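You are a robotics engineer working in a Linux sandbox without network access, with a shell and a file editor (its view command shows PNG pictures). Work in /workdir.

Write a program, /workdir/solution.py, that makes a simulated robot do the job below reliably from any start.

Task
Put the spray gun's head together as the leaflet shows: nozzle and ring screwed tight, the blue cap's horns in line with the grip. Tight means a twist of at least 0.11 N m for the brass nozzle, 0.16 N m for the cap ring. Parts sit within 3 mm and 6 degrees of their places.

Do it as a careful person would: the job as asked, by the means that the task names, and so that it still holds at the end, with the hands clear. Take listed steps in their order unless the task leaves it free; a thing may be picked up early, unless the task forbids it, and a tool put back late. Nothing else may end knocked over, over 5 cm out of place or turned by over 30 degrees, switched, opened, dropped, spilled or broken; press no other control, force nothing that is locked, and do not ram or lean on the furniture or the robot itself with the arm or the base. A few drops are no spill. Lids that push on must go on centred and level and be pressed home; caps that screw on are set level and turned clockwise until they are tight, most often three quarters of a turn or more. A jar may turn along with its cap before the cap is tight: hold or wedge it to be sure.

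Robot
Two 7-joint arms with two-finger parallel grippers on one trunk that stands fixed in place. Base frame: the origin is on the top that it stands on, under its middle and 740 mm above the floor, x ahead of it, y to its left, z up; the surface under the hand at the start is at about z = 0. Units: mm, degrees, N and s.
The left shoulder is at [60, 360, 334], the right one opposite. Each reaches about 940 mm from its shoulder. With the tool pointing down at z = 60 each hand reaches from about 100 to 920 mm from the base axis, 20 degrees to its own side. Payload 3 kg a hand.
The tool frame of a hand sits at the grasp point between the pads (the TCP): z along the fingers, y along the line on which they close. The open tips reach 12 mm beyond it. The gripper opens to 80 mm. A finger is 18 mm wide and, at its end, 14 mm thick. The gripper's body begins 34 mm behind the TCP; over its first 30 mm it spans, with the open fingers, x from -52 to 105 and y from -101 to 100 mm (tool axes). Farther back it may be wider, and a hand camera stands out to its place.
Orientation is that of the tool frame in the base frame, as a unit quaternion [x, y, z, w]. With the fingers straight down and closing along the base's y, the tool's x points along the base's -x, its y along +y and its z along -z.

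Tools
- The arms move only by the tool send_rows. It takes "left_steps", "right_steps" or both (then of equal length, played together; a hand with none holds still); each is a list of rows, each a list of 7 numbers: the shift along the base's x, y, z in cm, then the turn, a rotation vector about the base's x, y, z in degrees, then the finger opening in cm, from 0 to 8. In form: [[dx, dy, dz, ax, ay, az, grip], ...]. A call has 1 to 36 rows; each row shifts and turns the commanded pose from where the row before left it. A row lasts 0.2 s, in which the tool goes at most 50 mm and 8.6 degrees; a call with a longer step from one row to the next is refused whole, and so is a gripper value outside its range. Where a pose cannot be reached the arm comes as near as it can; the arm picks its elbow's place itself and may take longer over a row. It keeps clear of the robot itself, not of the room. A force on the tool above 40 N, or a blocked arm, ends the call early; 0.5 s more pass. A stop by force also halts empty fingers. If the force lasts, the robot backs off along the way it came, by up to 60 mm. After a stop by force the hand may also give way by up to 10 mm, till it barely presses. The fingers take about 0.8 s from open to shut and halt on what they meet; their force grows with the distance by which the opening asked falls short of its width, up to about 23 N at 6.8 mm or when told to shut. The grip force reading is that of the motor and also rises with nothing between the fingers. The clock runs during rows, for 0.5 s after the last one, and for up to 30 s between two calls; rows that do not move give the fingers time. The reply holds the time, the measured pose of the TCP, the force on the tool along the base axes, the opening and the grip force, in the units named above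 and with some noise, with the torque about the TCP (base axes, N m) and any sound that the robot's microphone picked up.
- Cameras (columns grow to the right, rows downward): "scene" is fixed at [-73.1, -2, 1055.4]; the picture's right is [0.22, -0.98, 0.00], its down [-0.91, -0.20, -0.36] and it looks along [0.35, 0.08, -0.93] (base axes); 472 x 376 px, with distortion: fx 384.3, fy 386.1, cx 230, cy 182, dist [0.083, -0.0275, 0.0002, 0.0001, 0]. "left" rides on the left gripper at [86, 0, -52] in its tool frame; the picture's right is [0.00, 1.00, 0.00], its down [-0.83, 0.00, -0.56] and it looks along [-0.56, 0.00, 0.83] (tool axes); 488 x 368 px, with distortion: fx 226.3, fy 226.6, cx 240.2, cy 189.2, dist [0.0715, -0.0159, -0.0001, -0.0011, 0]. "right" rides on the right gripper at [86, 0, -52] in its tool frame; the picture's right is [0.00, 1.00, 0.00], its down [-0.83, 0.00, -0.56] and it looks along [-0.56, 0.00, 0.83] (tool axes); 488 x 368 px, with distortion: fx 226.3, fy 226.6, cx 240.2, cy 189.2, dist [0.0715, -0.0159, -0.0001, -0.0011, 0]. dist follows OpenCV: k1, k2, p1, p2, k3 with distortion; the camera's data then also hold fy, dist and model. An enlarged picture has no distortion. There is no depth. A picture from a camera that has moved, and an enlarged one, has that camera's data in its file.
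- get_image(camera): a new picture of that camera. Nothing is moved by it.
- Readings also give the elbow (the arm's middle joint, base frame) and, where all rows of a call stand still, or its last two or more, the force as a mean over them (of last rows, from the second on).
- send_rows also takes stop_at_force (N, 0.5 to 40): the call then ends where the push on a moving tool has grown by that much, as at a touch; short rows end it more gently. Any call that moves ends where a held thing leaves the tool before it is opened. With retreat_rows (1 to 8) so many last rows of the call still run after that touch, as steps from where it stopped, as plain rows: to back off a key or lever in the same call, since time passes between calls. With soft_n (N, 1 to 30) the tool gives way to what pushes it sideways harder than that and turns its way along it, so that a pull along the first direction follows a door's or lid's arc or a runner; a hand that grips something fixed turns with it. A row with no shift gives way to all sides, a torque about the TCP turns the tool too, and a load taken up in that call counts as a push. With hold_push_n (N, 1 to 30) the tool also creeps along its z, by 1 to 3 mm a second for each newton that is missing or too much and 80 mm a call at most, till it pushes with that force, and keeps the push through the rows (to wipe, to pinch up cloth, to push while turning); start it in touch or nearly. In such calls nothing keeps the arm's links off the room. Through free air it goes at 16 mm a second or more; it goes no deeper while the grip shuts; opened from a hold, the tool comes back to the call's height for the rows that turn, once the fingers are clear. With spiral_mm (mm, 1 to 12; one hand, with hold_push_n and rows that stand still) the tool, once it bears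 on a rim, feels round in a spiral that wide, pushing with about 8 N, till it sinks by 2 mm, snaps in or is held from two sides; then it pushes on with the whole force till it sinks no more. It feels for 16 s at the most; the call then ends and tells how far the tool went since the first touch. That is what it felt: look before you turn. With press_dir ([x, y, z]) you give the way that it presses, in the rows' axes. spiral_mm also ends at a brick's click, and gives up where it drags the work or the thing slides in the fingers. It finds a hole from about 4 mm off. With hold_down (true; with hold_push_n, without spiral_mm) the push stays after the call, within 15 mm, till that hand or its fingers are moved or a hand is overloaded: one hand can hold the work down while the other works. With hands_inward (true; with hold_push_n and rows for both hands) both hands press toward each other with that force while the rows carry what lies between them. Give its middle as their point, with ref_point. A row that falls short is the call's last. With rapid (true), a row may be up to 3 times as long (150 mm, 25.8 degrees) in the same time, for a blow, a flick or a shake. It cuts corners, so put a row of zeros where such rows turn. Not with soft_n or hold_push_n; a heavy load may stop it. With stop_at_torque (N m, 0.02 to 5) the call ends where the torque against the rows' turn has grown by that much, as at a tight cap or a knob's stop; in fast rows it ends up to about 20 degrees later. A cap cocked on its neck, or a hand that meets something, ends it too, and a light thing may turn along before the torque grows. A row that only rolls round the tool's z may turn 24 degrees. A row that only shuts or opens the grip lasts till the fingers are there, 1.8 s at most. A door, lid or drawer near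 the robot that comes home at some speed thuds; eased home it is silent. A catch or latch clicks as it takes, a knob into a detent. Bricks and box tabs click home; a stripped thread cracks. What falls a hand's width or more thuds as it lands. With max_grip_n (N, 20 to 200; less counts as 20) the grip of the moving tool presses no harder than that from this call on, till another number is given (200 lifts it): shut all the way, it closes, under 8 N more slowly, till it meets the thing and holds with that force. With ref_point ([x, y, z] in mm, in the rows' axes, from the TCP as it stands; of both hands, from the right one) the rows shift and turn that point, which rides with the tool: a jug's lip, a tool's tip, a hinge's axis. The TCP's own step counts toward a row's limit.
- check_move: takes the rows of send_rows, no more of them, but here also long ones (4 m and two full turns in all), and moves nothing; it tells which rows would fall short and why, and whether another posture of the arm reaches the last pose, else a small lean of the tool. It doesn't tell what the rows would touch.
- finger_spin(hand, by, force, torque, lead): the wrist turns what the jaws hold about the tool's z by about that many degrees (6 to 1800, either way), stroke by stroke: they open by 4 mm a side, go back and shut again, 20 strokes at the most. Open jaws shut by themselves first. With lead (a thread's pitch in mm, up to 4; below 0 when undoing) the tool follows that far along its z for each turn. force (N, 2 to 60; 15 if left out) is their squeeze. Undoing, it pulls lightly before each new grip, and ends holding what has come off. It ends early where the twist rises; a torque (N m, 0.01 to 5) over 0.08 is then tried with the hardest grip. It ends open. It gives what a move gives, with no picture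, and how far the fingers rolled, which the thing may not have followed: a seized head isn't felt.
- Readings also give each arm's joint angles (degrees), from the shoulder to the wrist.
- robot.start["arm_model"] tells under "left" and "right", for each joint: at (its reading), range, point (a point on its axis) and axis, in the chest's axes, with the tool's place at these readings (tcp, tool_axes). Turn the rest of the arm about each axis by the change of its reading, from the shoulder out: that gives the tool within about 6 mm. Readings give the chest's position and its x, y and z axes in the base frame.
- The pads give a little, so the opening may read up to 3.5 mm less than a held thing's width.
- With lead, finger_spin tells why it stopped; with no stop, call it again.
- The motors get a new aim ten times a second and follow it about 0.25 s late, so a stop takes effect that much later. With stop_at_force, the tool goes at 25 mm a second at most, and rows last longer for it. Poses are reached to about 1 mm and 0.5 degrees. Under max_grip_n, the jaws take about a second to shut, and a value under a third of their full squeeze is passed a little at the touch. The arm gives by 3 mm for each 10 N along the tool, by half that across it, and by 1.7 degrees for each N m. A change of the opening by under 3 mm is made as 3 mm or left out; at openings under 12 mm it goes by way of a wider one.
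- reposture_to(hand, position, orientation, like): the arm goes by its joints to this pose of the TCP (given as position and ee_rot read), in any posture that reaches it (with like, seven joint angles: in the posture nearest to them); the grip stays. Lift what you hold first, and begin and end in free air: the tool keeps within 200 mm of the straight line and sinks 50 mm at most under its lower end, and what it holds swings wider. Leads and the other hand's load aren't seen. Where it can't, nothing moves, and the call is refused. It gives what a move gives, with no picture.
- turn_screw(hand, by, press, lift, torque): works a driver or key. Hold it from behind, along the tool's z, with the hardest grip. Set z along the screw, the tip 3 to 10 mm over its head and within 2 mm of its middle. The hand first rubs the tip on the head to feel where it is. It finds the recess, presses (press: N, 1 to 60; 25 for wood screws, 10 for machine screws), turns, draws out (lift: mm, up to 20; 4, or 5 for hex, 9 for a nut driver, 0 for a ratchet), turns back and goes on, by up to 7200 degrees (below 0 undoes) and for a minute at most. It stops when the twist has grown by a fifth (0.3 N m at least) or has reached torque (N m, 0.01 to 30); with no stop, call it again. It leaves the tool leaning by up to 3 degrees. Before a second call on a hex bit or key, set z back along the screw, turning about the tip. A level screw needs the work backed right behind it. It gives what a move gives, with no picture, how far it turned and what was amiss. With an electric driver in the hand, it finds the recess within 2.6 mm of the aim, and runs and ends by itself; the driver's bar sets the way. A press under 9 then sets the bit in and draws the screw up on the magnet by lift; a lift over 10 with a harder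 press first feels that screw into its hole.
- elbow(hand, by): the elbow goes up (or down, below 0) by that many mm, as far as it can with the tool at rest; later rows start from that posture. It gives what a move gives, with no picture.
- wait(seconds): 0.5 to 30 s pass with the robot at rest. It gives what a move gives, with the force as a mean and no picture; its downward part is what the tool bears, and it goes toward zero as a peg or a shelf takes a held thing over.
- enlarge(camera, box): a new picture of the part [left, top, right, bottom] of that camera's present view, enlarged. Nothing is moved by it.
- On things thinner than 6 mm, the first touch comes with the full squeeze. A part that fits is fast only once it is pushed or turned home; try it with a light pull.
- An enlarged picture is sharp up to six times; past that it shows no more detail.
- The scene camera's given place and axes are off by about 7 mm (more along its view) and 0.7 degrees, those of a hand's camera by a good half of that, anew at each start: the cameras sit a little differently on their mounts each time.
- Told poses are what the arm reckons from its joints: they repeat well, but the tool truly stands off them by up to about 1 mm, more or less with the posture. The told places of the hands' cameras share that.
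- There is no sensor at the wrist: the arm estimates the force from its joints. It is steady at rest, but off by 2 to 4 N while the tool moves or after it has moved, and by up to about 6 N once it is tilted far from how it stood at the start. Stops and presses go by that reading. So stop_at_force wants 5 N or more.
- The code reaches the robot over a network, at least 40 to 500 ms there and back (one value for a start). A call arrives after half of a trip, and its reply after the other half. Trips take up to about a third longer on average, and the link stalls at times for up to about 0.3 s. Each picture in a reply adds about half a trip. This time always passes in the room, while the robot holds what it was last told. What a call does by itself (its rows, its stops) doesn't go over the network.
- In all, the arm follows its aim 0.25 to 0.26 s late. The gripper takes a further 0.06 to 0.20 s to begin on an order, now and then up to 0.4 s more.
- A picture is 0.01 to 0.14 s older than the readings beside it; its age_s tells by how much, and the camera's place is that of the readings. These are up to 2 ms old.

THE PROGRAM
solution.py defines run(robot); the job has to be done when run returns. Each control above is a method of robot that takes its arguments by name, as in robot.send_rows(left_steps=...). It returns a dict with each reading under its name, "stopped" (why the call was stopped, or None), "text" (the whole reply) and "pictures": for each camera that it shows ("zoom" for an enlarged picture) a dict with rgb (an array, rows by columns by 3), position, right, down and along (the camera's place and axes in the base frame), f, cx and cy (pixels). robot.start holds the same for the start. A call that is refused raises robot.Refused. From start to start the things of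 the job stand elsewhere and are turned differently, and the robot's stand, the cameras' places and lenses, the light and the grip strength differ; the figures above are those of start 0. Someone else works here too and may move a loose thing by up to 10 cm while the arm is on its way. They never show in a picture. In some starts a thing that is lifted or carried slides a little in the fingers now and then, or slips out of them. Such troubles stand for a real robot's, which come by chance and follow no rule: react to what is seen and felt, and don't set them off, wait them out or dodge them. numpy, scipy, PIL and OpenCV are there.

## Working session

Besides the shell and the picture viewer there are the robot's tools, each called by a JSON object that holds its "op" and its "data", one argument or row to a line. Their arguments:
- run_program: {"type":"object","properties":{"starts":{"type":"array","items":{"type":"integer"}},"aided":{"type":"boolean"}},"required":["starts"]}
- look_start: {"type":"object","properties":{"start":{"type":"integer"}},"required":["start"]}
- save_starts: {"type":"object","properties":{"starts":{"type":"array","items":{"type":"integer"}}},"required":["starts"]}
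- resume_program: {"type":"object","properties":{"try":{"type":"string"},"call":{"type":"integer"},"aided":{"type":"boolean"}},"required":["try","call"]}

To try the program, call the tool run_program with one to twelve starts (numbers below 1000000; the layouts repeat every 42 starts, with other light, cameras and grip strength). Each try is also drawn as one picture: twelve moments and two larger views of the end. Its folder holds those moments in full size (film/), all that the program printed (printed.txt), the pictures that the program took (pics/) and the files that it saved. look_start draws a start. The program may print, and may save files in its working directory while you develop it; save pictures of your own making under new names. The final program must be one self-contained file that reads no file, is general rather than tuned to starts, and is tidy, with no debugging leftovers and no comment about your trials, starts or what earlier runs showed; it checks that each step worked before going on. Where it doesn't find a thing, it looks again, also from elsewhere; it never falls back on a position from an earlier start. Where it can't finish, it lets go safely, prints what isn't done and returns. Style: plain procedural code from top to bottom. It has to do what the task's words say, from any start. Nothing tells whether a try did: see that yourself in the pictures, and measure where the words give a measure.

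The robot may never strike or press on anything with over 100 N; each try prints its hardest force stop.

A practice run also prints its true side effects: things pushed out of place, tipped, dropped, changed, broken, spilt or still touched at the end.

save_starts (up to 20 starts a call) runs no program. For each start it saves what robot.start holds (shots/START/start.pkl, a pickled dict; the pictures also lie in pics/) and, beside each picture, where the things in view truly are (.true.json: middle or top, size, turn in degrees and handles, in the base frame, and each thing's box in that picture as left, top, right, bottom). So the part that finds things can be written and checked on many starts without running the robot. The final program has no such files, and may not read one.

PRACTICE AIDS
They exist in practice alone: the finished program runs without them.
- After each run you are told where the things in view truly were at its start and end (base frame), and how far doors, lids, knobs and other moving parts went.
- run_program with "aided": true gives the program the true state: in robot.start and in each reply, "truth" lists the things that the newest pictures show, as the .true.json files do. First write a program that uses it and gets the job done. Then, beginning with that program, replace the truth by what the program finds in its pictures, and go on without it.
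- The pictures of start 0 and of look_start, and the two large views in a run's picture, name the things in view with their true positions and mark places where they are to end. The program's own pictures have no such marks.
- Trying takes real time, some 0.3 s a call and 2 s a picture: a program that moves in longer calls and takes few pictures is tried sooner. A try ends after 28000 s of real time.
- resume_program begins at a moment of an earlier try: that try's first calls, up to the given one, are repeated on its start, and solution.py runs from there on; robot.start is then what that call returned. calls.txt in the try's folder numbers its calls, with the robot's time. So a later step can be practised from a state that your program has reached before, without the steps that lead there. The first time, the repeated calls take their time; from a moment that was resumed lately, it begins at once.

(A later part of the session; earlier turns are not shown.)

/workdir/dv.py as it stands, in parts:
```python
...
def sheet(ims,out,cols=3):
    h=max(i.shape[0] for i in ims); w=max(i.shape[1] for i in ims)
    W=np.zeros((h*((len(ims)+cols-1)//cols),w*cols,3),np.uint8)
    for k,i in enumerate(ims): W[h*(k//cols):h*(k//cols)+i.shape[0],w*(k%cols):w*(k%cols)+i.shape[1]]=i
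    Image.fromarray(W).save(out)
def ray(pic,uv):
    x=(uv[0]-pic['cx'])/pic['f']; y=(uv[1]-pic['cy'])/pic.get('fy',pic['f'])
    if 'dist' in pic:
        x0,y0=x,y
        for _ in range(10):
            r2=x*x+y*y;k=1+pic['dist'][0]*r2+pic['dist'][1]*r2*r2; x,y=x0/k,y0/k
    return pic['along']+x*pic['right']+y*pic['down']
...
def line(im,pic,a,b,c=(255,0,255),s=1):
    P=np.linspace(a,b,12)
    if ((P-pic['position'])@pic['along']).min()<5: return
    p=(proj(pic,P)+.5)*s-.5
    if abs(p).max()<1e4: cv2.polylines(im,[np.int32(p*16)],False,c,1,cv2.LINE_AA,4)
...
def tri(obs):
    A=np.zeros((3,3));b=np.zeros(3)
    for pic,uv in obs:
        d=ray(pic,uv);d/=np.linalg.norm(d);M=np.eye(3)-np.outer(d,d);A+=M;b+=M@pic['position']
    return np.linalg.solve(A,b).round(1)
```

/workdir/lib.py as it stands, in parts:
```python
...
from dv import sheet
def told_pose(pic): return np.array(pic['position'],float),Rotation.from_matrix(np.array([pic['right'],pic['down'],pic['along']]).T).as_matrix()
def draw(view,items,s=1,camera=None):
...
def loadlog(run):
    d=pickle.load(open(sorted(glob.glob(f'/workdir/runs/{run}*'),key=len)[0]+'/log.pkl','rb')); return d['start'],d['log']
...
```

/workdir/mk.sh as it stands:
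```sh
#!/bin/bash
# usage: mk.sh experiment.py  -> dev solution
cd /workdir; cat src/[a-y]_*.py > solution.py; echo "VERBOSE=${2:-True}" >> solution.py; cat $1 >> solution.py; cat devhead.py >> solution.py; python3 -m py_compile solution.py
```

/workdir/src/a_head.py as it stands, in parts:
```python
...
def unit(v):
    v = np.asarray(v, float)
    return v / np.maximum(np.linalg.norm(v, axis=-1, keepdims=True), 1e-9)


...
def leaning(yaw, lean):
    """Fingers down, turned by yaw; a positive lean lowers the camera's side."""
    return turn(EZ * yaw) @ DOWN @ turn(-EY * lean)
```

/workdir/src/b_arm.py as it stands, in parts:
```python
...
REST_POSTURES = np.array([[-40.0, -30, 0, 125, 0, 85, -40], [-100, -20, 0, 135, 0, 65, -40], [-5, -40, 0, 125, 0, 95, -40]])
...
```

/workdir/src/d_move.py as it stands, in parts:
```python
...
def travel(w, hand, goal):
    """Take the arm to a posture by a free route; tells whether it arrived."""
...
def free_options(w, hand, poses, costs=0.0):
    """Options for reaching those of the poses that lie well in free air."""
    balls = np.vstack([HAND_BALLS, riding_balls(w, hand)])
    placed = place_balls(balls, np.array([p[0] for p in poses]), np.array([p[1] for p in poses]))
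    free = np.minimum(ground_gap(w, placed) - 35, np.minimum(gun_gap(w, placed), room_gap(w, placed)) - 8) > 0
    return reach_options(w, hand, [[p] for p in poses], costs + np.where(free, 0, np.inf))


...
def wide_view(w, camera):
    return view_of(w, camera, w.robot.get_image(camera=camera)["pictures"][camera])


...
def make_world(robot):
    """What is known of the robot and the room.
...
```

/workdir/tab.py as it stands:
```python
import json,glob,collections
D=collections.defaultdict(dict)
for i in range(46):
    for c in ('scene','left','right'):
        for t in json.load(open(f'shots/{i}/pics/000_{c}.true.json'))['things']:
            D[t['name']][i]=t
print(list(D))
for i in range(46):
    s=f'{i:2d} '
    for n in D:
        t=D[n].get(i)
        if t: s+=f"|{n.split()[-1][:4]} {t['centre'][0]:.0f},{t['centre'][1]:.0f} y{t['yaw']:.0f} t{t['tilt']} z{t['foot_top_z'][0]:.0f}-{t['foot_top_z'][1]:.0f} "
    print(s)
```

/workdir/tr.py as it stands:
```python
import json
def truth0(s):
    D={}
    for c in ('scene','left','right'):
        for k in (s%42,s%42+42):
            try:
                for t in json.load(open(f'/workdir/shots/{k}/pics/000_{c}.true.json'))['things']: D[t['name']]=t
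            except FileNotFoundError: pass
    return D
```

View /workdir/pics/s1.png

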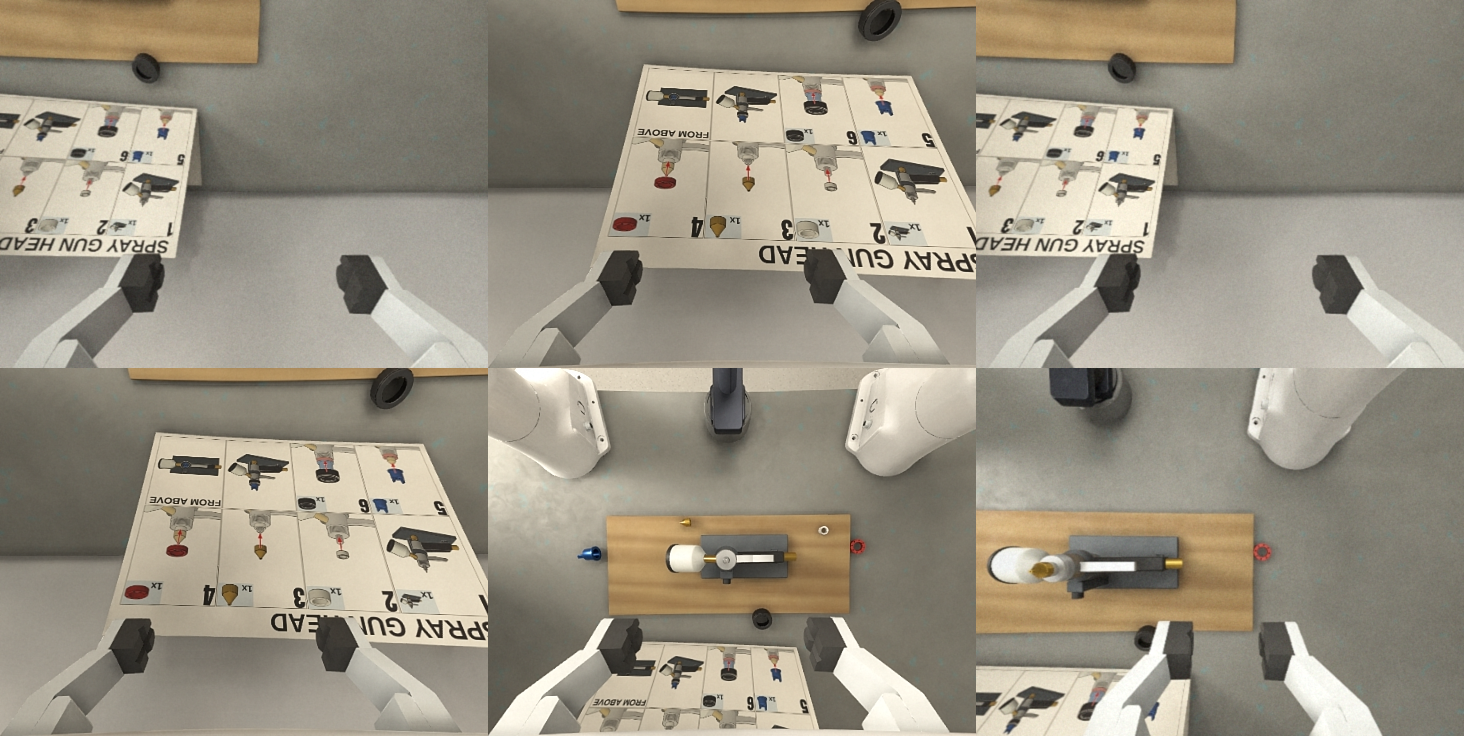

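```bash
cd /workdir && cat > e11.py <<'E'
def job(robot):
    w=make_world(robot); robot.w=w
    for hand,s in (('right',-1),('left',1)):
        for yaw,pos in ((90,(400,150,560)),(50,(330,330,600)),(125,(420,330,560))):
            poses=[(np.array(pos)*[1.,s,1]+[0,0,dz],leaning(s*yaw+dy,lean)) for dz in (0,-60,60) for dy in (0,-10,10) for lean in (50,40,30)]
            opts=free_options(w,hand,poses,np.array([0,2,4]*9,float))
            for o in opts[:6]:
                if travel(w,hand,o.joints): wide_view(w,hand); break
        if hand=='right': travel(w,hand,REST_POSTURES[2])
E
./mk.sh e11.py False
```

```text
(no output)
```

{"op": "run_program", "data": {
  "starts": [7,1,0,3],
  "aided": true
}}

```text
start 7: the program ran to its end; ended at 25 s after 21 calls; force stops 0; side effects: none; picture: runs/027_start7/film.png
truly, at the start (base frame, mm): nozzle seal middle [252.0, 217.0, 14.0], turned -79.0 degrees; air baffle middle [289.0, 297.0, 5.0], turned -144.0 degrees; air cap middle [303.0, -318.0, 14.0], turned 170.0 degrees; brass nozzle middle [231.0, -99.0, 18.0], turned 4.0 degrees; cap ring middle [456.0, 76.0, 17.0], turned 37.0 degrees; spray gun leaflet middle [613.0, -56.0, 133.0], turned -93.0 degrees; spray gun middle [310.0, 13.0, 93.0], turned -90.0 degrees; spray gun work board middle [330.0, 0.0, 5.0], turned -90.0 degrees
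truly, at the end (base frame, mm): nozzle seal middle [252.0, 217.0, 14.0], turned -79.0 degrees; air baffle middle [289.0, 297.0, 5.0], turned -144.0 degrees; air cap middle [303.0, -318.0, 14.0], turned 170.0 degrees; brass nozzle middle [231.0, -99.0, 18.0], turned 4.0 degrees; cap ring middle [456.0, 76.0, 17.0], turned 37.0 degrees

start 1: the program ran to its end; ended at 32 s after 21 calls; force stops 0; side effects: none; picture: runs/027_start1/film.png
truly, at the start (base frame, mm): nozzle seal middle [162.0, 167.0, 5.0], turned -140.0 degrees; air baffle middle [227.0, 272.0, 14.0], turned -13.0 degrees; air cap middle [360.0, -210.0, 27.0], turned 84.0 degrees; brass nozzle middle [204.0, -85.0, 10.0], turned 95.0 degrees; cap ring middle [394.0, -293.0, 16.0], turned -145.0 degrees; spray gun leaflet middle [588.0, -115.0, 133.0], turned -91.0 degrees; spray gun middle [310.0, 13.0, 93.0], turned -90.0 degrees
truly, at the end (base frame, mm): nozzle seal middle [162.0, 167.0, 5.0], turned -140.0 degrees; air baffle middle [227.0, 272.0, 14.0], turned -13.0 degrees; air cap middle [360.0, -210.0, 27.0], turned 84.0 degrees; brass nozzle middle [204.0, -85.0, 10.0], turned 95.0 degrees; cap ring middle [394.0, -293.0, 16.0], turned -145.0 degrees

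start 0: the program ran to its end; ended at 27 s after 21 calls; force stops 0; side effects: none; picture: runs/027_start0/film.png
truly, at the start (base frame, mm): nozzle seal middle [126.0, 202.0, 5.0], turned 111.0 degrees; air baffle middle [347.0, 354.0, 14.0], turned -132.0 degrees; air cap middle [349.0, -98.0, 27.0], turned -94.0 degrees; brass nozzle middle [257.0, -148.0, 18.0], turned -125.0 degrees; cap ring middle [121.0, -20.0, 11.0], turned 41.0 degrees; spray gun leaflet middle [537.0, 7.0, 133.0], turned -94.0 degrees
truly, at the end (base frame, mm): air baffle middle [347.0, 354.0, 14.0], turned -132.0 degrees; air cap middle [349.0, -98.0, 27.0], turned -94.0 degrees; brass nozzle middle [257.0, -148.0, 18.0], turned -125.0 degrees; cap ring middle [121.0, -20.0, 11.0], turned 41.0 degrees

start 3: the program ran to its end; ended at 31 s after 21 calls; force stops 0; side effects: none; picture: runs/027_start3/film.png
truly, at the start (base frame, mm): air baffle middle [340.0, 246.0, 14.0], turned -116.0 degrees; air cap middle [152.0, -29.0, 23.0], turned 26.0 degrees; brass nozzle middle [240.0, -252.0, 9.0], turned 55.0 degrees; cap ring middle [292.0, -244.0, 16.0], turned 93.0 degrees; spray gun leaflet middle [529.0, 87.0, 133.0], turned -87.0 degrees; spray gun middle [260.0, 63.0, 93.0], turned -90.0 degrees; spray gun work board middle [280.0, 50.0, 5.0], turned -90.0 degrees
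truly, at the end (base frame, mm): nozzle seal middle [153.0, 203.0, 5.0], turned 72.0 degrees; air baffle middle [340.0, 246.0, 14.0], turned -116.0 degrees; air cap middle [152.0, -29.0, 23.0], turned 26.0 degrees; brass nozzle middle [240.0, -252.0, 9.0], turned 55.0 degrees; cap ring middle [292.0, -244.0, 16.0], turned 93.0 degrees
```

```bash
cd /workdir && python3 - <<'E'
from lib import *
ims=[]
for s in (7,1,0,3):
    st,log=loadlog(f'027_start{s}')
    L=[l for l in log if 'dist' in l['pic']][2:]
    print(s,len(L))
    ims+=[cv2.resize(l['pic']['rgb'][::-1,::-1],None,fx=.66,fy=.66,interpolation=cv2.INTER_AREA) for l in L]
sheet(ims,'pics/s1.png',6)
E
```

```text
7 6
1 6
0 6
3 6
```

View /workdir/pics/s1.png

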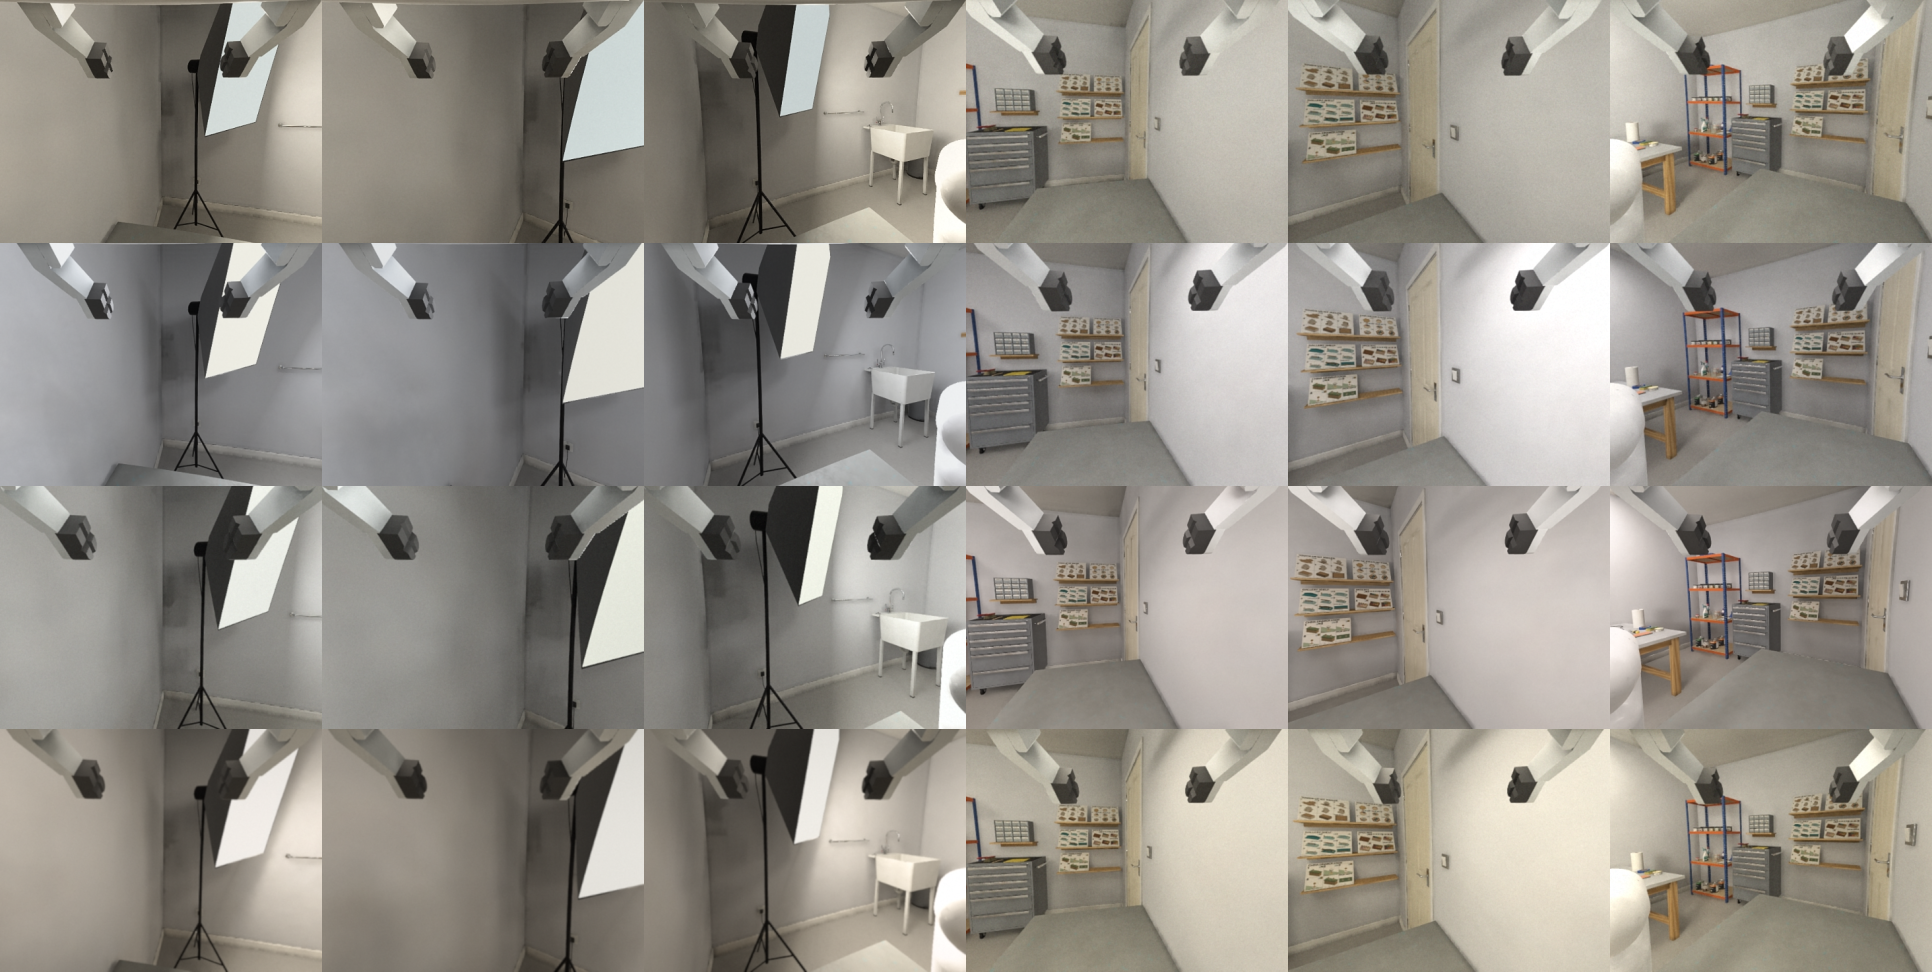

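```bash
cd /workdir && python3 - <<'E'
from lib import *
ims=[]
for s in (7,0):
    st,log=loadlog(f'027_start{s}')
    L=[l for l in log if 'dist' in l['pic']][2:5]
    for l in L:
        im=l['pic']['rgb'].copy(); print(s,l['pic']['position'])
        for x in range(0,488,50): cv2.line(im,(x,0),(x,6),(255,0,0)); cv2.putText(im,str(x),(x+1,16),0,.33,(255,0,0))
        for y in range(0,368,50): cv2.line(im,(0,y),(6,y),(255,0,0)); cv2.putText(im,str(y),(8,y+4),0,.33,(255,0,0))
        ims.append(im)
sheet(ims,'pics/s1.png',3)
E
python3 tab.py | head -50 | cut -c1-120
```

```text
7 [384.  -58.7 587.4]
7 [ 284.  -250.5  627.1]
7 [ 460.3 -246.1  466.6]
0 [383.1 -55.1 587.8]
0 [ 281.4 -247.   627.4]
0 [ 460.1 -242.5  467.8]
['nozzle seal', 'air baffle', 'air cap', 'brass nozzle', 'cap ring', 'spray gun leaflet', 'spray gun', 'spray gun work b
 0 |seal 126,202 y111 t0 z0-9 |baff 347,354 y-132 t0 z9-18 |cap 349,-98 y-94 t0 z9-45 |nozz 257,-148 y-125 t90 z9-28 |ri
 1 |seal 162,167 y-140 t0 z0-9 |baff 227,272 y-13 t0 z9-18 |cap 360,-210 y84 t0 z9-45 |nozz 204,-85 y95 t85 z0-21 |ring 
 2 |baff 276,334 y-31 t32 z-3-28 |cap 150,-254 y-1 t0 z0-36 |nozz 316,-118 y134 t90 z9-28 |ring 348,-259 y174 t0 z0-21 |
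 3 |baff 340,246 y-116 t0 z9-18 |cap 152,-29 y26 t23 z-2-48 |nozz 240,-252 y55 t90 z0-19 |ring 292,-244 y93 t15 z0-33 |l
 4 |seal 202,281 y-33 t0 z0-9 |baff 212,57 y-158 t35 z-3-28 |cap 306,-129 y154 t0 z9-45 |nozz 187,-138 y-133 t90 z-4-23 
 5 |seal 253,224 y139 t0 z9-18 |baff 371,278 y126 t0 z9-18 |cap 196,25 y30 t0 z0-36 |nozz 413,-215 y-18 t90 z9-28 |ring 
 6 |seal 130,151 y45 t0 z9-18 |baff 232,285 y-129 t27 z-3-26 |cap 362,75 y-17 t19 z-1-46 |nozz 321,-102 y-16 t90 z9-28 |
 7 |seal 252,217 y-79 t0 z9-18 |baff 289,297 y-144 t0 z0-9 |cap 303,-318 y170 t96 z-8-36 |nozz 231,-99 y4 t90 z9-28 |rin
 8 |seal 162,140 y-144 t0 z0-9 |baff 427,127 y-72 t0 z9-18 |cap 216,-222 y98 t0 z9-45 |nozz 314,-178 y-45 t90 z9-28 |rin
 9 |seal 235,168 y-86 t0 z9-18 |baff 420,254 y-97 t0 z9-18 |cap 316,-308 y-142 t0 z0-36 |nozz 268,-224 y14 t90 z9-28 |ri
10 |seal 155,150 y9 t0 z0-9 |baff 420,25 y-42 t0 z9-18 |cap 196,-56 y-37 t17 z-2-46 |nozz 309,-186 y-77 t90 z9-28 |ring 
11 |seal 177,175 y-100 t0 z9-18 |baff 217,237 y-29 t25 z-2-24 |cap 293,-215 y88 t0 z9-45 |nozz 343,-347 y138 t90 z0-19 |
12 |baff 382,276 y174 t0 z9-18 |cap 202,67 y86 t24 z0-46 |ring 216,-75 y45 t0 z9-30 |leaf 575,-58 y-88 t0 z0-265 |gun 31
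13 |seal 253,175 y-4 t0 z9-18 |baff 363,308 y-99 t0 z0-9 |cap 403,-135 y61 t0 z9-45 |nozz 218,-50 y-123 t90 z9-28 |ring 
14 |baff 227,151 y-20 t0 z9-18 |cap 230,-256 y73 t0 z9-45 |nozz 358,-311 y135 t90 z9-28 |ring 410,-50 y-121 t0 z9-30 |le
15 |seal 232,176 y-45 t0 z9-18 |baff 223,248 y-150 t0 z9-18 |cap 225,-41 y-77 t0 z9-45 |nozz 330,-207 y136 t90 z9-28 |ri
16 |seal 85,193 y112 t0 z0-9 |baff 375,406 y-29 t0 z0-9 |cap 259,-130 y152 t0 z9-45 |nozz 219,175 y-19 t90 z9-28 |ring 3
17 |seal 174,192 y-175 t0 z9-18 |baff 279,216 y-112 t0 z9-18 |cap 330,-165 y-20 t0 z9-45 |nozz 235,-161 y-151 t90 z9-28 
18 |seal 219,158 y-177 t0 z9-18 |baff 234,268 y-107 t0 z9-18 |cap 481,123 y77 t96 z-8-36 |nozz 400,101 y166 t90 z9-28 |r
19 |seal 139,44 y74 t0 z0-9 |baff 419,3 y94 t0 z9-18 |cap 417,55 y109 t0 z9-45 |nozz 167,31 y-176 t90 z-3-22 |ring 334,-
20 |seal 171,152 y144 t0 z0-9 |baff 228,235 y-110 t0 z9-18 |cap 225,-184 y-54 t0 z9-45 |nozz 224,-271 y-160 t90 z9-28 |r
21 |seal 209,330 y-164 t45 z-1-21 |baff 286,393 y7 t0 z9-18 |cap 196,-100 y-84 t0 z0-36 |nozz 199,-32 y127 t90 z0-19 |ri
22 |seal 141,135 y-104 t0 z0-9 |baff 448,137 y-87 t34 z0-26 |cap 414,-103 y-110 t0 z9-45 |nozz 212,-51 y-89 t90 z9-28 |r
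23 |seal 229,202 y-112 t0 z9-18 |baff 254,286 y-66 t25 z-2-24 |cap 397,-310 y-99 t0 z0-36 |nozz 206,57 y19 t90 z0-19 |ri
24 |seal 157,-198 y91 t35 z0-18 |baff 221,-64 y-117 t26 z-2-25 |cap 364,-541 y34 t0 z9-45 |nozz 346,-309 y-155 t90 z9-28
25 |baff 209,266 y-27 t26 z-2-25 |cap 335,-176 y99 t0 z9-45 |ring 418,-55 y-165 t0 z9-30 |leaf 570,-29 y-89 t0 z0-265 |g
26 |seal 226,265 y-84 t0 z9-18 |baff 376,312 y37 t0 z9-18 |cap 371,-80 y-144 t0 z9-45 |nozz 157,-193 y142 t87 z-1-22 |ri
27 |seal 284,287 y-95 t0 z9-18 |baff 418,262 y117 t0 z9-18 |cap 197,118 y104 t17 z-1-45 |nozz 196,187 y-44 t90 z0-19 |ri
28 |seal 195,143 y-70 t0 z0-9 |baff 351,324 y113 t0 z9-18 |cap 405,135 y33 t0 z9-45 |nozz 203,16 y172 t90 z0-19 |ring 39
29 |seal 75,189 y-156 t0 z0-9 |baff 258,231 y0 t0 z9-18 |cap 383,171 y-51 t0 z9-45 |nozz 164,-209 y-113 t90 z9-28 |ring 
30 |seal 191,217 y-21 t180 z0-9 |baff 442,241 y-155 t0 z9-18 |cap 262,-237 y-150 t0 z9-45 |nozz 202,-274 y-15 t90 z-4-23
31 |seal 159,213 y27 t43 z-2-21 |baff 155,77 y-36 t21 z-2-22 |cap 257,-208 y-25 t0 z9-45 |nozz 198,-148 y35 t90 z9-28 |r
32 |baff 209,165 y141 t25 z-3-25 |cap 384,-134 y175 t0 z9-45 |nozz 333,-93 y24 t90 z9-28 |ring 202,14 y-134 t16 z-2-35 |
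33 |seal 206,198 y-90 t90 z-4-22 |baff 301,374 y48 t0 z9-18 |cap 255,-53 y97 t0 z9-45 |nozz 233,16 y-115 t90 z9-28 |ring
34 |seal 219,201 y129 t0 z9-18 |baff 320,371 y167 t0 z9-18 |cap 327,-66 y-74 t0 z9-45 |nozz 260,-43 y-119 t90 z9-28 |rin
35 |seal 136,156 y-4 t0 z0-9 |baff 453,103 y31 t23 z-2-23 |cap 211,-281 y58 t24 z-2-48 |nozz 409,-300 y69 t90 z0-19 |rin
36 |seal 223,198 y-132 t0 z9-18 |baff 376,188 y-54 t0 z9-18 |cap 383,-254 y12 t0 z9-45 |nozz 288,-283 y-2 t90 z9-28 |rin
37 |seal 121,138 y-75 t0 z0-9 |baff 224,-104 y165 t0 z9-18 |cap 198,19 y118 t18 z-2-46 |nozz 251,-205 y-25 t90 z9-28 |ri
38 |seal 133,157 y-129 t0 z0-9 |baff 253,358 y-3 t0 z0-9 |cap 397,-148 y-77 t0 z9-45 |nozz 230,-49 y45 t90 z9-28 |ring 2
39 |baff 373,36 y-161 t0 z9-18 |cap 225,-254 y-35 t0 z9-45 |nozz 182,-144 y144 t90 z9-28 |ring 366,-266 y-45 t0 z9-30 |l
40 |seal 178,204 y-92 t0 z0-9 |baff 410,10 y-136 t0 z9-18 |cap 417,-95 y-38 t0 z9-45 |nozz 198,-72 y124 t90 z0-19 |ring 
41 |seal 27,161 y-86 t0 z0-9 |baff 305,114 y167 t0 z9-18 |cap 318,-250 y-136 t0 z9-45 |nozz 299,-104 y-165 t90 z9-28 |ri
42 |seal 126,202 y111 t0 z0-9 |baff 347,354 y-132 t0 z9-18 |cap 349,-98 y-94 t0 z9-45 |nozz 257,-148 y-125 t90 z9-28 |ri
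43 |seal 162,167 y-140 t0 z0-9 |baff 227,272 y-13 t0 z9-18 |cap 360,-210 y84 t0 z9-45 |nozz 204,-85 y95 t85 z0-21 |ring 
44 |seal 126,217 y-78 t0 z0-9 |baff 276,334 y-31 t32 z-3-28 |cap 150,-254 y-1 t0 z0-36 |nozz 316,-118 y134 t90 z9-28 |ri
45 |seal 153,203 y72 t0 z0-9 |baff 340,246 y-116 t0 z9-18 |cap 152,-29 y26 t23 z-2-48 |nozz 240,-252 y55 t90 z0-19 |ring
```

View /workdir/pics/s1.png

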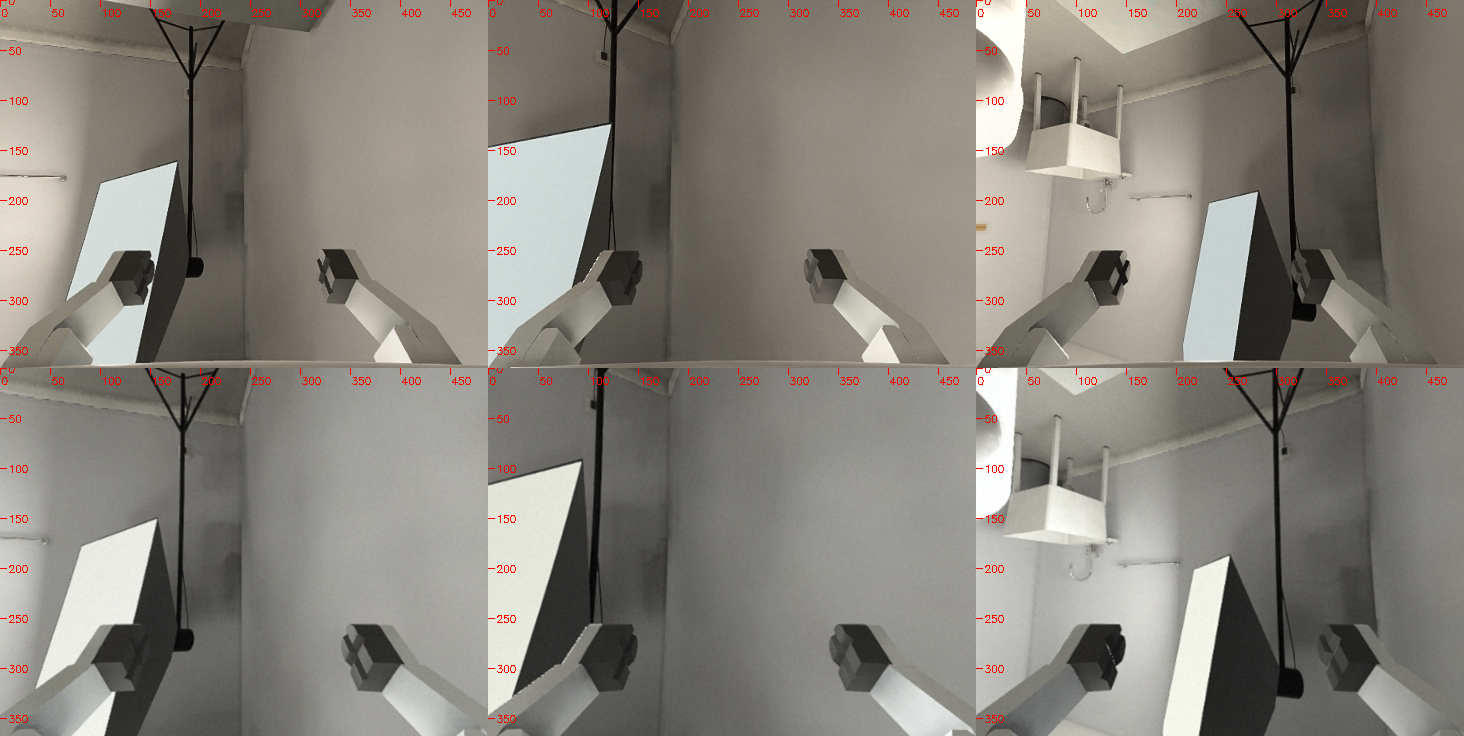

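```bash
cd /workdir && python3 - <<'E'
from lib import *
from dv import tri,ray
from tr import truth0
obs={7:dict(near=[(177,161),(611-488,123),(1258-976,191)],far=[(100,183),None,(1209-976,203)],lamp=[(195,267),None,(1304-976,312)],hub=[(191,79),(613-488,34),(1288-976,77)]),
 0:dict(near=[(157,519-368),(582-488,460-368),(1230-976,555-368)],far=[(81,546-368),None,(1194-976,570-368)],lamp=[(184,640-368),None,(1291-976,683-368)],hub=[(183,432-368),None,(1276-976,434-368)])}
for s in obs:
    st,log=loadlog(f'027_start{s}')
    L=[l['pic'] for l in log if 'dist' in l['pic']][2:5]
    for k,o in obs[s].items(): print(s,k,tri([(p,u) for p,u in zip(L,o) if u]))
    # near vertical edge of the face
    if s==7:
        print('edge', [ (tri([(L[0],(136,362)),(L[2],(1234-976,y))])) for y in (340,360)])
        for u in ((136,362),): print(L[0]['position'],ray(L[0],u)); 
        print(L[2]['position'],ray(L[2],(1234-976,360)))
        a=np.cross(ray(L[0],(177,161)),ray(L[0],(136,362))); b=np.cross(ray(L[2],(282,191)),ray(L[2],(258,360))); print('dir',unit(np.cross(a,b)))
import collections
print(collections.Counter(tuple(truth0(s)['spray gun work board']['centre'][:2]) if 'spray gun work board' in truth0(s) else None for s in range(42)))
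E
```

```text
7 near [ 304.9 -848.1  410.6]
7 far [ -186.8 -1518.6   407.9]
7 lamp [  364.9 -1277.7   858.6]
7 hub [  322.4 -1397.9  -212.5]
edge [array([ 244.1, -753.9,  856.3]), array([  114.9, -1185.3,  1129.6])]
[384.  -58.7 587.4] [-0.25 -1.13  0.62]
[ 460.3 -246.1  466.6] [-0.39 -1.    0.62]
dir [ 0.14 -0.1  -0.99]
0 near [ 255.6 -755.5  403. ]
0 far [ -248.3 -1439.9   398.9]
0 lamp [  311.8 -1291.8   887.2]
0 hub [  279.6 -1324.2  -247.1]
Counter({None: 26, (330.0, 0.0): 8, (280.0, 50.0): 2, (330.0, 100.0): 2, (330.0, 50.0): 2, (330.0, 150.0): 1, (280.0, -350.0): 1})
```

```bash
cd /workdir && sed -n '/\[172\]/,/\[232\]/p' runs/026_start3/dbg.txt | sed -E 's/ T\[[^]]*\]//; s/ F\[[^]]*\]//; s/ w[0-9.]*\/[0-9.]*//; s/ +/ /g; s/'"'"'//g; s/hardest press of base, trunk or arm so far/HP/' | cut -c1-170; sed -n '174,182p' runs/026_start3/calls.txt | cut -c1-330
```

```text
 [172] 366.1 repost r p[493.7, -401.1, 400.1] q[-4, -22, -1, 132, 0, 70, -72] dq1 
 [173] 368.2 repost r p[359.3, -611.0, 490.5] q[-40, -30, 0, 125, 0, 85, -40] dq0 
 [174] 369.4 send_r l p[359.7, 611.9, 491.1] q[-40, -30, 0, 125, 0, 85, -40] 
 [175] 371.9 repost l p[557.1, 304.0, 392.0] q[0, -7, 4, 116, 6, 76, -28] dq1 
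 [176] 374.1 repost l p[417.2, -93.6, 249.7] q[41, 16, 7, 108, 12, 68, -16] dq1 
 [176] REFUSED reposture_to it found no way there; nothing moved
 [177] 376.6 send_r l {stop_at_force: 20} p[417.6, -92.4, 280.0] q[41, 14, 7, 106, 12, 72, -15] 
 [177] REFUSED reposture_to it found no way there; nothing moved
 [178] 379.2 send_r l {stop_at_force: 20} p[417.1, -92.6, 310.1] q[41, 13, 7, 104, 12, 75, -14] 
 [178] REFUSED reposture_to it found no way there; nothing moved
 [179] 381.7 send_r l {stop_at_force: 20} p[417.8, -92.8, 340.1] q[40, 12, 8, 101, 12, 79, -14] 
 [179] REFUSED reposture_to it found no way there; nothing moved
 [180] 384.2 send_r l {stop_at_force: 20} p[417.5, -92.6, 369.7] q[40, 11, 8, 98, 12, 83, -13] 
The ring: no hand gets at it. Beginning again.
SNAP 180 384.2
 [181] 386.9 repost l p[317.2, -157.0, 351.0] q[52, 15, 3, 96, 25, 88, 50] dq2 
 recognise ring [ 290.2 -245.7 16.5] 14 [80. 97. 88.]
 [183] REFUSED reposture_to it found no way there; nothing moved
 [184] 391.6 send_r l {stop_at_force: 20} p[316.8, -157.1, 380.3] q[52, 14, 4, 93, 25, 92, 52] 
 [184] REFUSED reposture_to it found no way there; nothing moved
 [185] 394.2 send_r l {stop_at_force: 20} p[316.6, -157.0, 410.9] q[51, 14, 4, 89, 25, 96, 53] 
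 [185] REFUSED reposture_to it found no way there; nothing moved
 [186] 396.7 send_r l {stop_at_force: 20} p[316.7, -157.0, 440.6] q[51, 14, 4, 85, 25, 100, 55] 
 [187] 400.4 repost l p[330.0, -220.1, 253.4] q[55, 31, 9, 85, 6, 81, -60] dq3 
 [187] REFUSED reposture_to it found no way there; nothing moved
 [188] 402.9 send_r l {stop_at_force: 20} p[330.2, -219.8, 283.6] q[55, 29, 9, 83, 6, 84, -60] 
The ring: no hand gets at it. Beginning again.
SNAP 188 402.9
 [189] 406.7 repost l p[314.4, -158.1, 350.3] q[56, 15, -2, 96, 26, 89, 50] dq3 
 recognise ring [ 290.4 -245.7 16.8] 14 [79. 97. 87.]
 [191] REFUSED reposture_to it found no way there; nothing moved
 [192] 411.4 send_r l {stop_at_force: 20} p[314.6, -157.8, 380.7] q[56, 14, -1, 93, 26, 92, 51] 
 [193] 415.2 repost l p[311.4, -182.4, 168.5] q[43, 40, 28, 88, -14, 85, -68] dq0 
 [194] 419.0 repost l p[291.0, -259.6, 74.8] q[32, 63, 54, 83, -53, 76, -187] dq2 
 recognise ring [ 290.9 -245.2 16.2] 16 [78. 90. 79.]
 board [-0. -2.7] [0.9]
GRIP ring left True [ 290.7 -247.8 25.1] [ 0. 0.3 -1. ] [-0.9 0.3 0.1] [ 0. 0. 19.8] 0.5
 [196] 421.6 send_r l p[290.1, -261.0, 73.4] q[34, 64, 54, 81, -54, 78, -192] 
 [197] 424.5 send_r l {stop_at_force: 12} p[290.7, -247.3, 24.7] q[34, 67, 51, 83, -55, 74, -191] 
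 [198] 426.2 send_r l p[290.9, -247.2, 25.1] q[34, 67, 51, 83, -55, 74, -191] 
 [199] 427.8 send_r l p[290.9, -246.8, 75.5] q[32, 62, 54, 85, -52, 78, -192] 
 held ring [ 0.6 0. 19.6] | [-0.8 0. 19.9] ax[0.1 0.1] y-161 0.69 | [-0.3 0. 19.6] ax[-1.2 0.1] y-161 0.77
 [201] 431.3 repost l p[377.6, -220.0, 192.2] q[9, 53, 64, 94, -36, 66, -183] dq0 
 [202] 433.4 repost l p[297.2, -88.7, 176.1] q[33, 15, 32, 125, -18, 57, -162] dq1 
 [203] 435.6 repost l p[260.4, 43.4, 253.9] q[60, -24, -2, 156, 0, 49, -141] dq0 
 held ring [-0.3 0. 19.6] | [-0.2 -0. 19.7] ax[-1.1 0.3] y-161 0.63 | [-0.2 -0. 19.7] ax[-1.1 0.4] y-161 0.64
 head [257.2 44.9 149.5] [-2.4 1.1 0.2] [-0. 0. 0.1 -0.5 -0.3 0. 1.2 -1.3 -0.1] [33.3 26.7 34.9 35.4]
The ring: the head does not show where it was. Beginning again.
 [205] 437.5 send_r l {stop_at_force: 20} p[260.4, 43.2, 253.8] q[59, -24, -2, 156, 0, 49, -141] 
SNAP 205 437.5
 [206] 442.9 repost l p[306.2, -69.4, 197.1] q[59, 3, 1, 137, 0, 40, -130] dq3 
 [207] 445.4 repost l p[329.6, -161.9, 79.3] q[61, 29, 2, 119, -1, 32, -116] dq3 
 held ring [-0.3 0. 19.6] | [-0.2 0. 19.6] ax[-1.1 0.2] y-161 0.76 | [-0.2 0. 19.6] ax[-1.1 0.2] y-161 0.76
 [209] 448.9 send_r l {stop_at_force: 7} p[330.0, -161.7, 29.9] q[61, 36, 2, 117, -2, 27, -115] 
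DOWN ring [ 329.8 -161.6 10.3] 1.190405711733042
 [210] 450.1 send_r l p[329.9, -161.6, 29.5] q[61, 36, 2, 117, -2, 27, -115] 
 [211] 451.4 wait l {seconds: 0.5} p[329.9, -161.6, 29.5] q[61, 36, 2, 117, -2, 27, -115] 
 [212] 453.1 send_r l p[329.8, -161.5, 79.7] q[62, 29, 1, 119, -1, 32, -116] 
 recognise ring [ 329.3 -163.3 19.6] 0 [80. 99. 95.]
 board [0. 1.3] [0.9]
 [214] 456.5 repost l p[329.9, -163.1, 79.6] q[60, 30, 3, 118, -3, 32, -130] dq3 
 recognise ring [ 329.1 -163.1 19.7] 1 [76. 98. 95.]
 board [0. 0.] [0.]
GRIP ring left True [ 329.1 -163.1 28.9] [ 0. 0. -1.] [-0.3 -1. -0. ] [ 0. 0. 19.8] 0.4
 [216] 459.1 send_r l p[328.6, -163.0, 79.3] q[60, 30, 3, 119, -3, 32, -131] 
 [217] 461.9 send_r l {stop_at_force: 12} p[329.1, -163.1, 28.9] q[59, 36, 3, 117, -4, 27, -130] 
 [218] 463.8 send_r l p[329.0, -163.1, 29.1] q[59, 36, 3, 117, -4, 27, -130] 
 [219] 465.4 send_r l p[328.8, -163.0, 79.8] q[58, 30, 4, 119, -4, 32, -130] 
 held ring [ 0.1 0. 19.9] | [ 0.1 -0. 19.8] ax[-0.3 0.4] y-165 0.79 | [ 0.1 -0. 19.8] ax[-0.3 0.4] y-165 0.78
 [221] 468.1 repost l p[305.3, -69.1, 198.2] q[56, 3, 4, 137, -1, 40, -115] dq1 
 [222] 469.9 repost l p[259.7, 43.8, 254.5] q[54, -24, 4, 156, 2, 48, -99] dq1 
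 held ring [ 0.1 0. 19.9] | [ 0. -0.1 20. ] ax[-0.4 0.5] y-165 0.64 | [-0. -0.1 20. ] ax[-0.4 0.5] y-165 0.64
 head [258.4 42.8 149. ] [-1.2 -1.1 -0.3] [-0. -0. 0.1 0.1 0.2 -0. 0.5 0.2 -0.2] [43.1 11.6 38.4 39.3]
The ring: the head does not show where it was. Beginning again.
 [224] 472.0 send_r l {stop_at_force: 20} p[259.6, 44.0, 254.6] q[54, -24, 4, 156, 2, 48, -99] 
SNAP 224 472.0
 [225] 477.8 repost l p[303.0, -69.5, 198.2] q[56, 2, 5, 138, 1, 40, -108] dq3 
 [226] 479.5 repost l p[329.3, -159.9, 79.2] q[62, 29, 1, 119, 0, 32, -117] dq2 
 held ring [ 0.1 0. 19.9] | [-0. -0.1 19.8] ax[-0.3 0.4] y-165 0.78 | [ 0. -0.1 19.8] ax[-0.3 0.4] y-165 0.78
 [228] 483.1 send_r l {stop_at_force: 7} p[329.3, -160.6, 29.7] q[62, 36, 1, 118, -2, 26, -116] 
DOWN ring [ 329.4 -160.6 9.9] 0.5273377239509452
 [229] 484.3 send_r l p[329.3, -160.5, 29.7] q[62, 36, 1, 118, -2, 26, -116] 
 [230] 485.6 wait l {seconds: 0.5} p[329.3, -160.5, 29.7] q[62, 36, 1, 118, -2, 26, -116] 
 [231] 487.2 send_r l p[329.1, -160.2, 80.0] q[61, 29, 2, 119, -2, 31, -116] 
 recognise ring [ 329. -161.5 19.7] 0 [79. 99. 96.]
 board [0. 0.3] [0.9]
 [233] 490.7 repost l p[329.2, -161.0, 78.8] q[59, 29, 3, 119, -3, 31, -130] dq3 
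 recognise ring [ 329. -161.6 19.7] 1 [77. 99. 95.]
 board [0. 0.] [0.]
GRIP ring left True [ 329. -161.6 29. ] [ 0. 0. -1.] [-0.3 -1. -0. ] [ 0. 0. 19.8] 0.4
 [235] 493.5 send_r l p[329.4, -161.1, 78.8] q[59, 30, 4, 119, -3, 32, -130] 
 [236] 496.2 send_r l {stop_at_force: 12} p[328.8, -161.2, 29.6] q[59, 36, 3, 118, -4, 27, -129] 
 [237] 497.9 send_r l p[328.8, -161.2, 29.4] q[59, 36, 3, 118, -4, 27, -129] 
 [238] 499.6 send_r l p[328.6, -161.2, 79.6] q[60, 29, 3, 119, -3, 32, -130] 
 held ring [ 0.2 -0. 20.2] | [ 0.3 0. 20.1] ax[-0.3 0.2] y-151 0.74 | [ 0.3 0. 20.1] ax[-0.3 0.2] y-151 0.74
 [240] 503.4 repost l p[307.0, -67.1, 197.3] q[61, 2, -1, 138, -2, 40, -51] dq2 
 [241] 506.2 repost l p[259.7, 44.0, 254.4] q[56, -24, 2, 156, 1, 49, 28] dq2 
 held ring [ 0.2 -0. 20.2] | [ 0.1 -0.1 20.3] ax[-0.4 0.2] y-151 0.62 | [ 0.1 -0.1 20.4] ax[-0.4 0.2] y-151 0.62
 head [262.4 42.3 149.2] [ 2.8 -1.5 -0.2] [-0. 0. -0.3 -0.4 -0.1 -0. -0.9 0.2 -0.1] [39.8 39.9 70.4 24.6]
 [243] 509.0 send_r l p[262.4, 42.9, 218.1] q[55, -20, 3, 158, 1, 41, 28] 
 held ring [ 0.2 -0. 20.2] | [ 0.1 -0.1 20.3] ax[-0.3 0.2] y-151 0.65 | [ 0.1 -0.1 20.3] ax[-0.3 0.2] y-151 0.65
 head [259.9 44.6 149. ] [-2.5 2.2 -0.2] [-0.5 0.2 -0.1 -0.1 -0.6 -0.1] [70.6 60.4 64.3]
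 [245] 511.2 send_r l p[260.0, 44.5, 218.0] q[55, -20, 3, 159, 1, 41, 28] 
 held ring [ 0.2 -0. 20.2] | [ 0.2 -0.1 20.3] ax[-0.4 0.2] y-151 0.65 | [ 0.1 -0.1 20.3] ax[-0.3 0.2] y-151 0.64
 head [259.8 44.7 149. ] [-0.1 0.1 -0. ] [-0.3 0.4 -0.1 -0.2 -0.5 -0. ] [70.4 56.5 69.3]
 [247] 513.4 send_r l p[260.0, 44.6, 217.9] q[55, -20, 3, 159, 1, 41, 28] 
 [248] 517.2 send_r l {stop_at_force: 6} p[260.0, 45.1, 167.8] q[55, -12, 3, 161, 1, 31, 28] stopped in row 13 (left hand): the force on the tool changed by as much as wa
 [249] 518.5 wait l {seconds: 0.5} p[260.0, 45.1, 167.8] q[55, -12, 3, 161, 1, 31, 28] 
LEVEL ring [ 0.1 0.5 -1.5]
LEVEL ring [ 0.1 0.5 -1.5]
 [250] 519.9 send_r l p[260.0, 45.1, 167.8] q[55, -12, 3, 161, 1, 31, 28] 
SNAP 250 519.9
 [251] 521.3 send_r l p[259.4, 45.1, 216.2] q[55, -20, 3, 159, 2, 41, 27] 
 head [259.9 44.5 148.7] [ 0.2 -0.1 -0.2] [-0.2 -0.5 -0.1] [46.9 68.5]
 on gun ring [-0.1 0. -1. ] [-0.5 0.4 -0. ] 0.73
SNAP 252 521.3
 TRUTH cap ring [260.0, 45.0, 158.0] yaw 21.0 tilt 0 [148.0, 169.0]
 [253] 523.1 send_r l p[259.6, 44.1, 216.9] q[55, -20, 3, 159, 2, 41, 27] 
 [254] 525.8 send_r l {stop_at_force: 10} p[259.8, 44.2, 169.0] q[54, -12, 4, 160, 1, 32, 27] 
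 [255] 585.7 finger l {by: 1800, force: 15, torque: 0.19, lead: 1.5} p[259.9, 45.5, 164.5] q[114, -21, -62, 159, -33, 36, -209] [fingers rolled: 980.0, strokes: 6]
 [256] 586.9 send_r l p[259.9, 45.5, 164.5] q[114, -21, -62, 159, -33, 36, -209] 
 [257] 588.5 send_r l p[260.5, 45.2, 216.5] q[115, -36, -61, 156, -41, 52, -202] 
 head [259. 44.6 148.5] [-0.9 0. -0.2] [-0.2 0.1 -0.1] [74.3 66.8]
 on gun ring [ 0. 0.2 -5. ] [-0.2 0.3 0. ] 0.7
 TRUTH cap ring [260.0, 45.0, 154.0] yaw 120.0 tilt 0 [143.0, 165.0]
 [259] 590.3 send_r l p[259.5, 44.2, 217.3] q[115, -36, -61, 156, -41, 53, -202] 
 [260] 593.2 send_r l {stop_at_force: 10} p[259.5, 44.0, 164.7] q[124, -31, -74, 157, -46, 43, -199] 
 [261] 619.2 finger l {by: 1800, force: 15, torque: 0.19, lead: 1.5} p[260.0, 45.1, 164.8] q[91, -14, -36, 160, -15, 32, -80] the twist at the wrist rose to the torque as
 [262] 620.4 send_r l p[260.0, 45.1, 164.8] q[91, -14, -36, 160, -15, 32, -80] 
 [263] 622.0 send_r l p[260.1, 44.9, 215.2] q[88, -23, -33, 158, -18, 43, -78] 
 head [258.8 43.2 148.2] [-0.2 -1.4 -0.3] [-0. -0.2 -0.1] [40.6 66.3]
 on gun ring [ 0.6 0.4 -5.4] [-0. 0.3 -0. ] 0.74
 TRUTH cap ring [260.0, 45.0, 154.0] yaw 31.0 tilt 0 [143.0, 164.0]
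SNAP 264 622.0
 [265] 623.8 send_r l p[258.8, 43.3, 215.1] q[88, -22, -33, 158, -18, 43, -78] 
 [266] 626.6 send_r l {stop_at_force: 10} p[259.4, 43.4, 164.6] q[90, -13, -35, 160, -14, 32, -81] 
 [267] 639.7 finger l {by: 60, force: 15, torque: 0.27, lead: 1.5} p[258.5, 44.5, 163.7] q[90, -13, -35, 160, -15, 32, -88] the twist at the wrist rose to the torque aske
 [268] 640.9 send_r l p[258.5, 44.4, 163.7] q[90, -13, -35, 160, -15, 32, -88] 
 [269] 642.5 send_r l p[258.4, 44.8, 215.0] q[87, -22, -32, 158, -17, 43, -86] 
 head [258.9 43.2 148.1] [ 0.1 0.1 -0.1] [-0. -0.3 -0.1] [71.3 65.8]
 on gun ring [ 0.6 0.3 -5.4] [ 0.3 0.4 -0. ] 0.73
 TRUTH cap ring [260.0, 45.0, 154.0] yaw 23.0 tilt 0 [143.0, 164.0]
 [271] 644.6 send_r l p[258.4, 44.7, 214.8] q[87, -22, -32, 158, -17, 43, -86] 
 head [259.8 43.4 148.1] [0.9 0.2 0.1] [-0.1 0.1 0.1] [91.7 71.7]
 on gun cap [-0. -0.3 9.5] [ -1.2 0. 180. ] 0.65
HORN -0.03470847353383988
calls 272 pics 92 real 721 cpu 87
174 369.4 s send_rows
175 371.9 s reposture_to
176 374.1 s reposture_to
177 376.6 s send_rows
178 379.2 s send_rows
179 381.7 s send_rows
180 384.2 s send_rows
181 386.9 s reposture_to
182 387.2 s get_image
```

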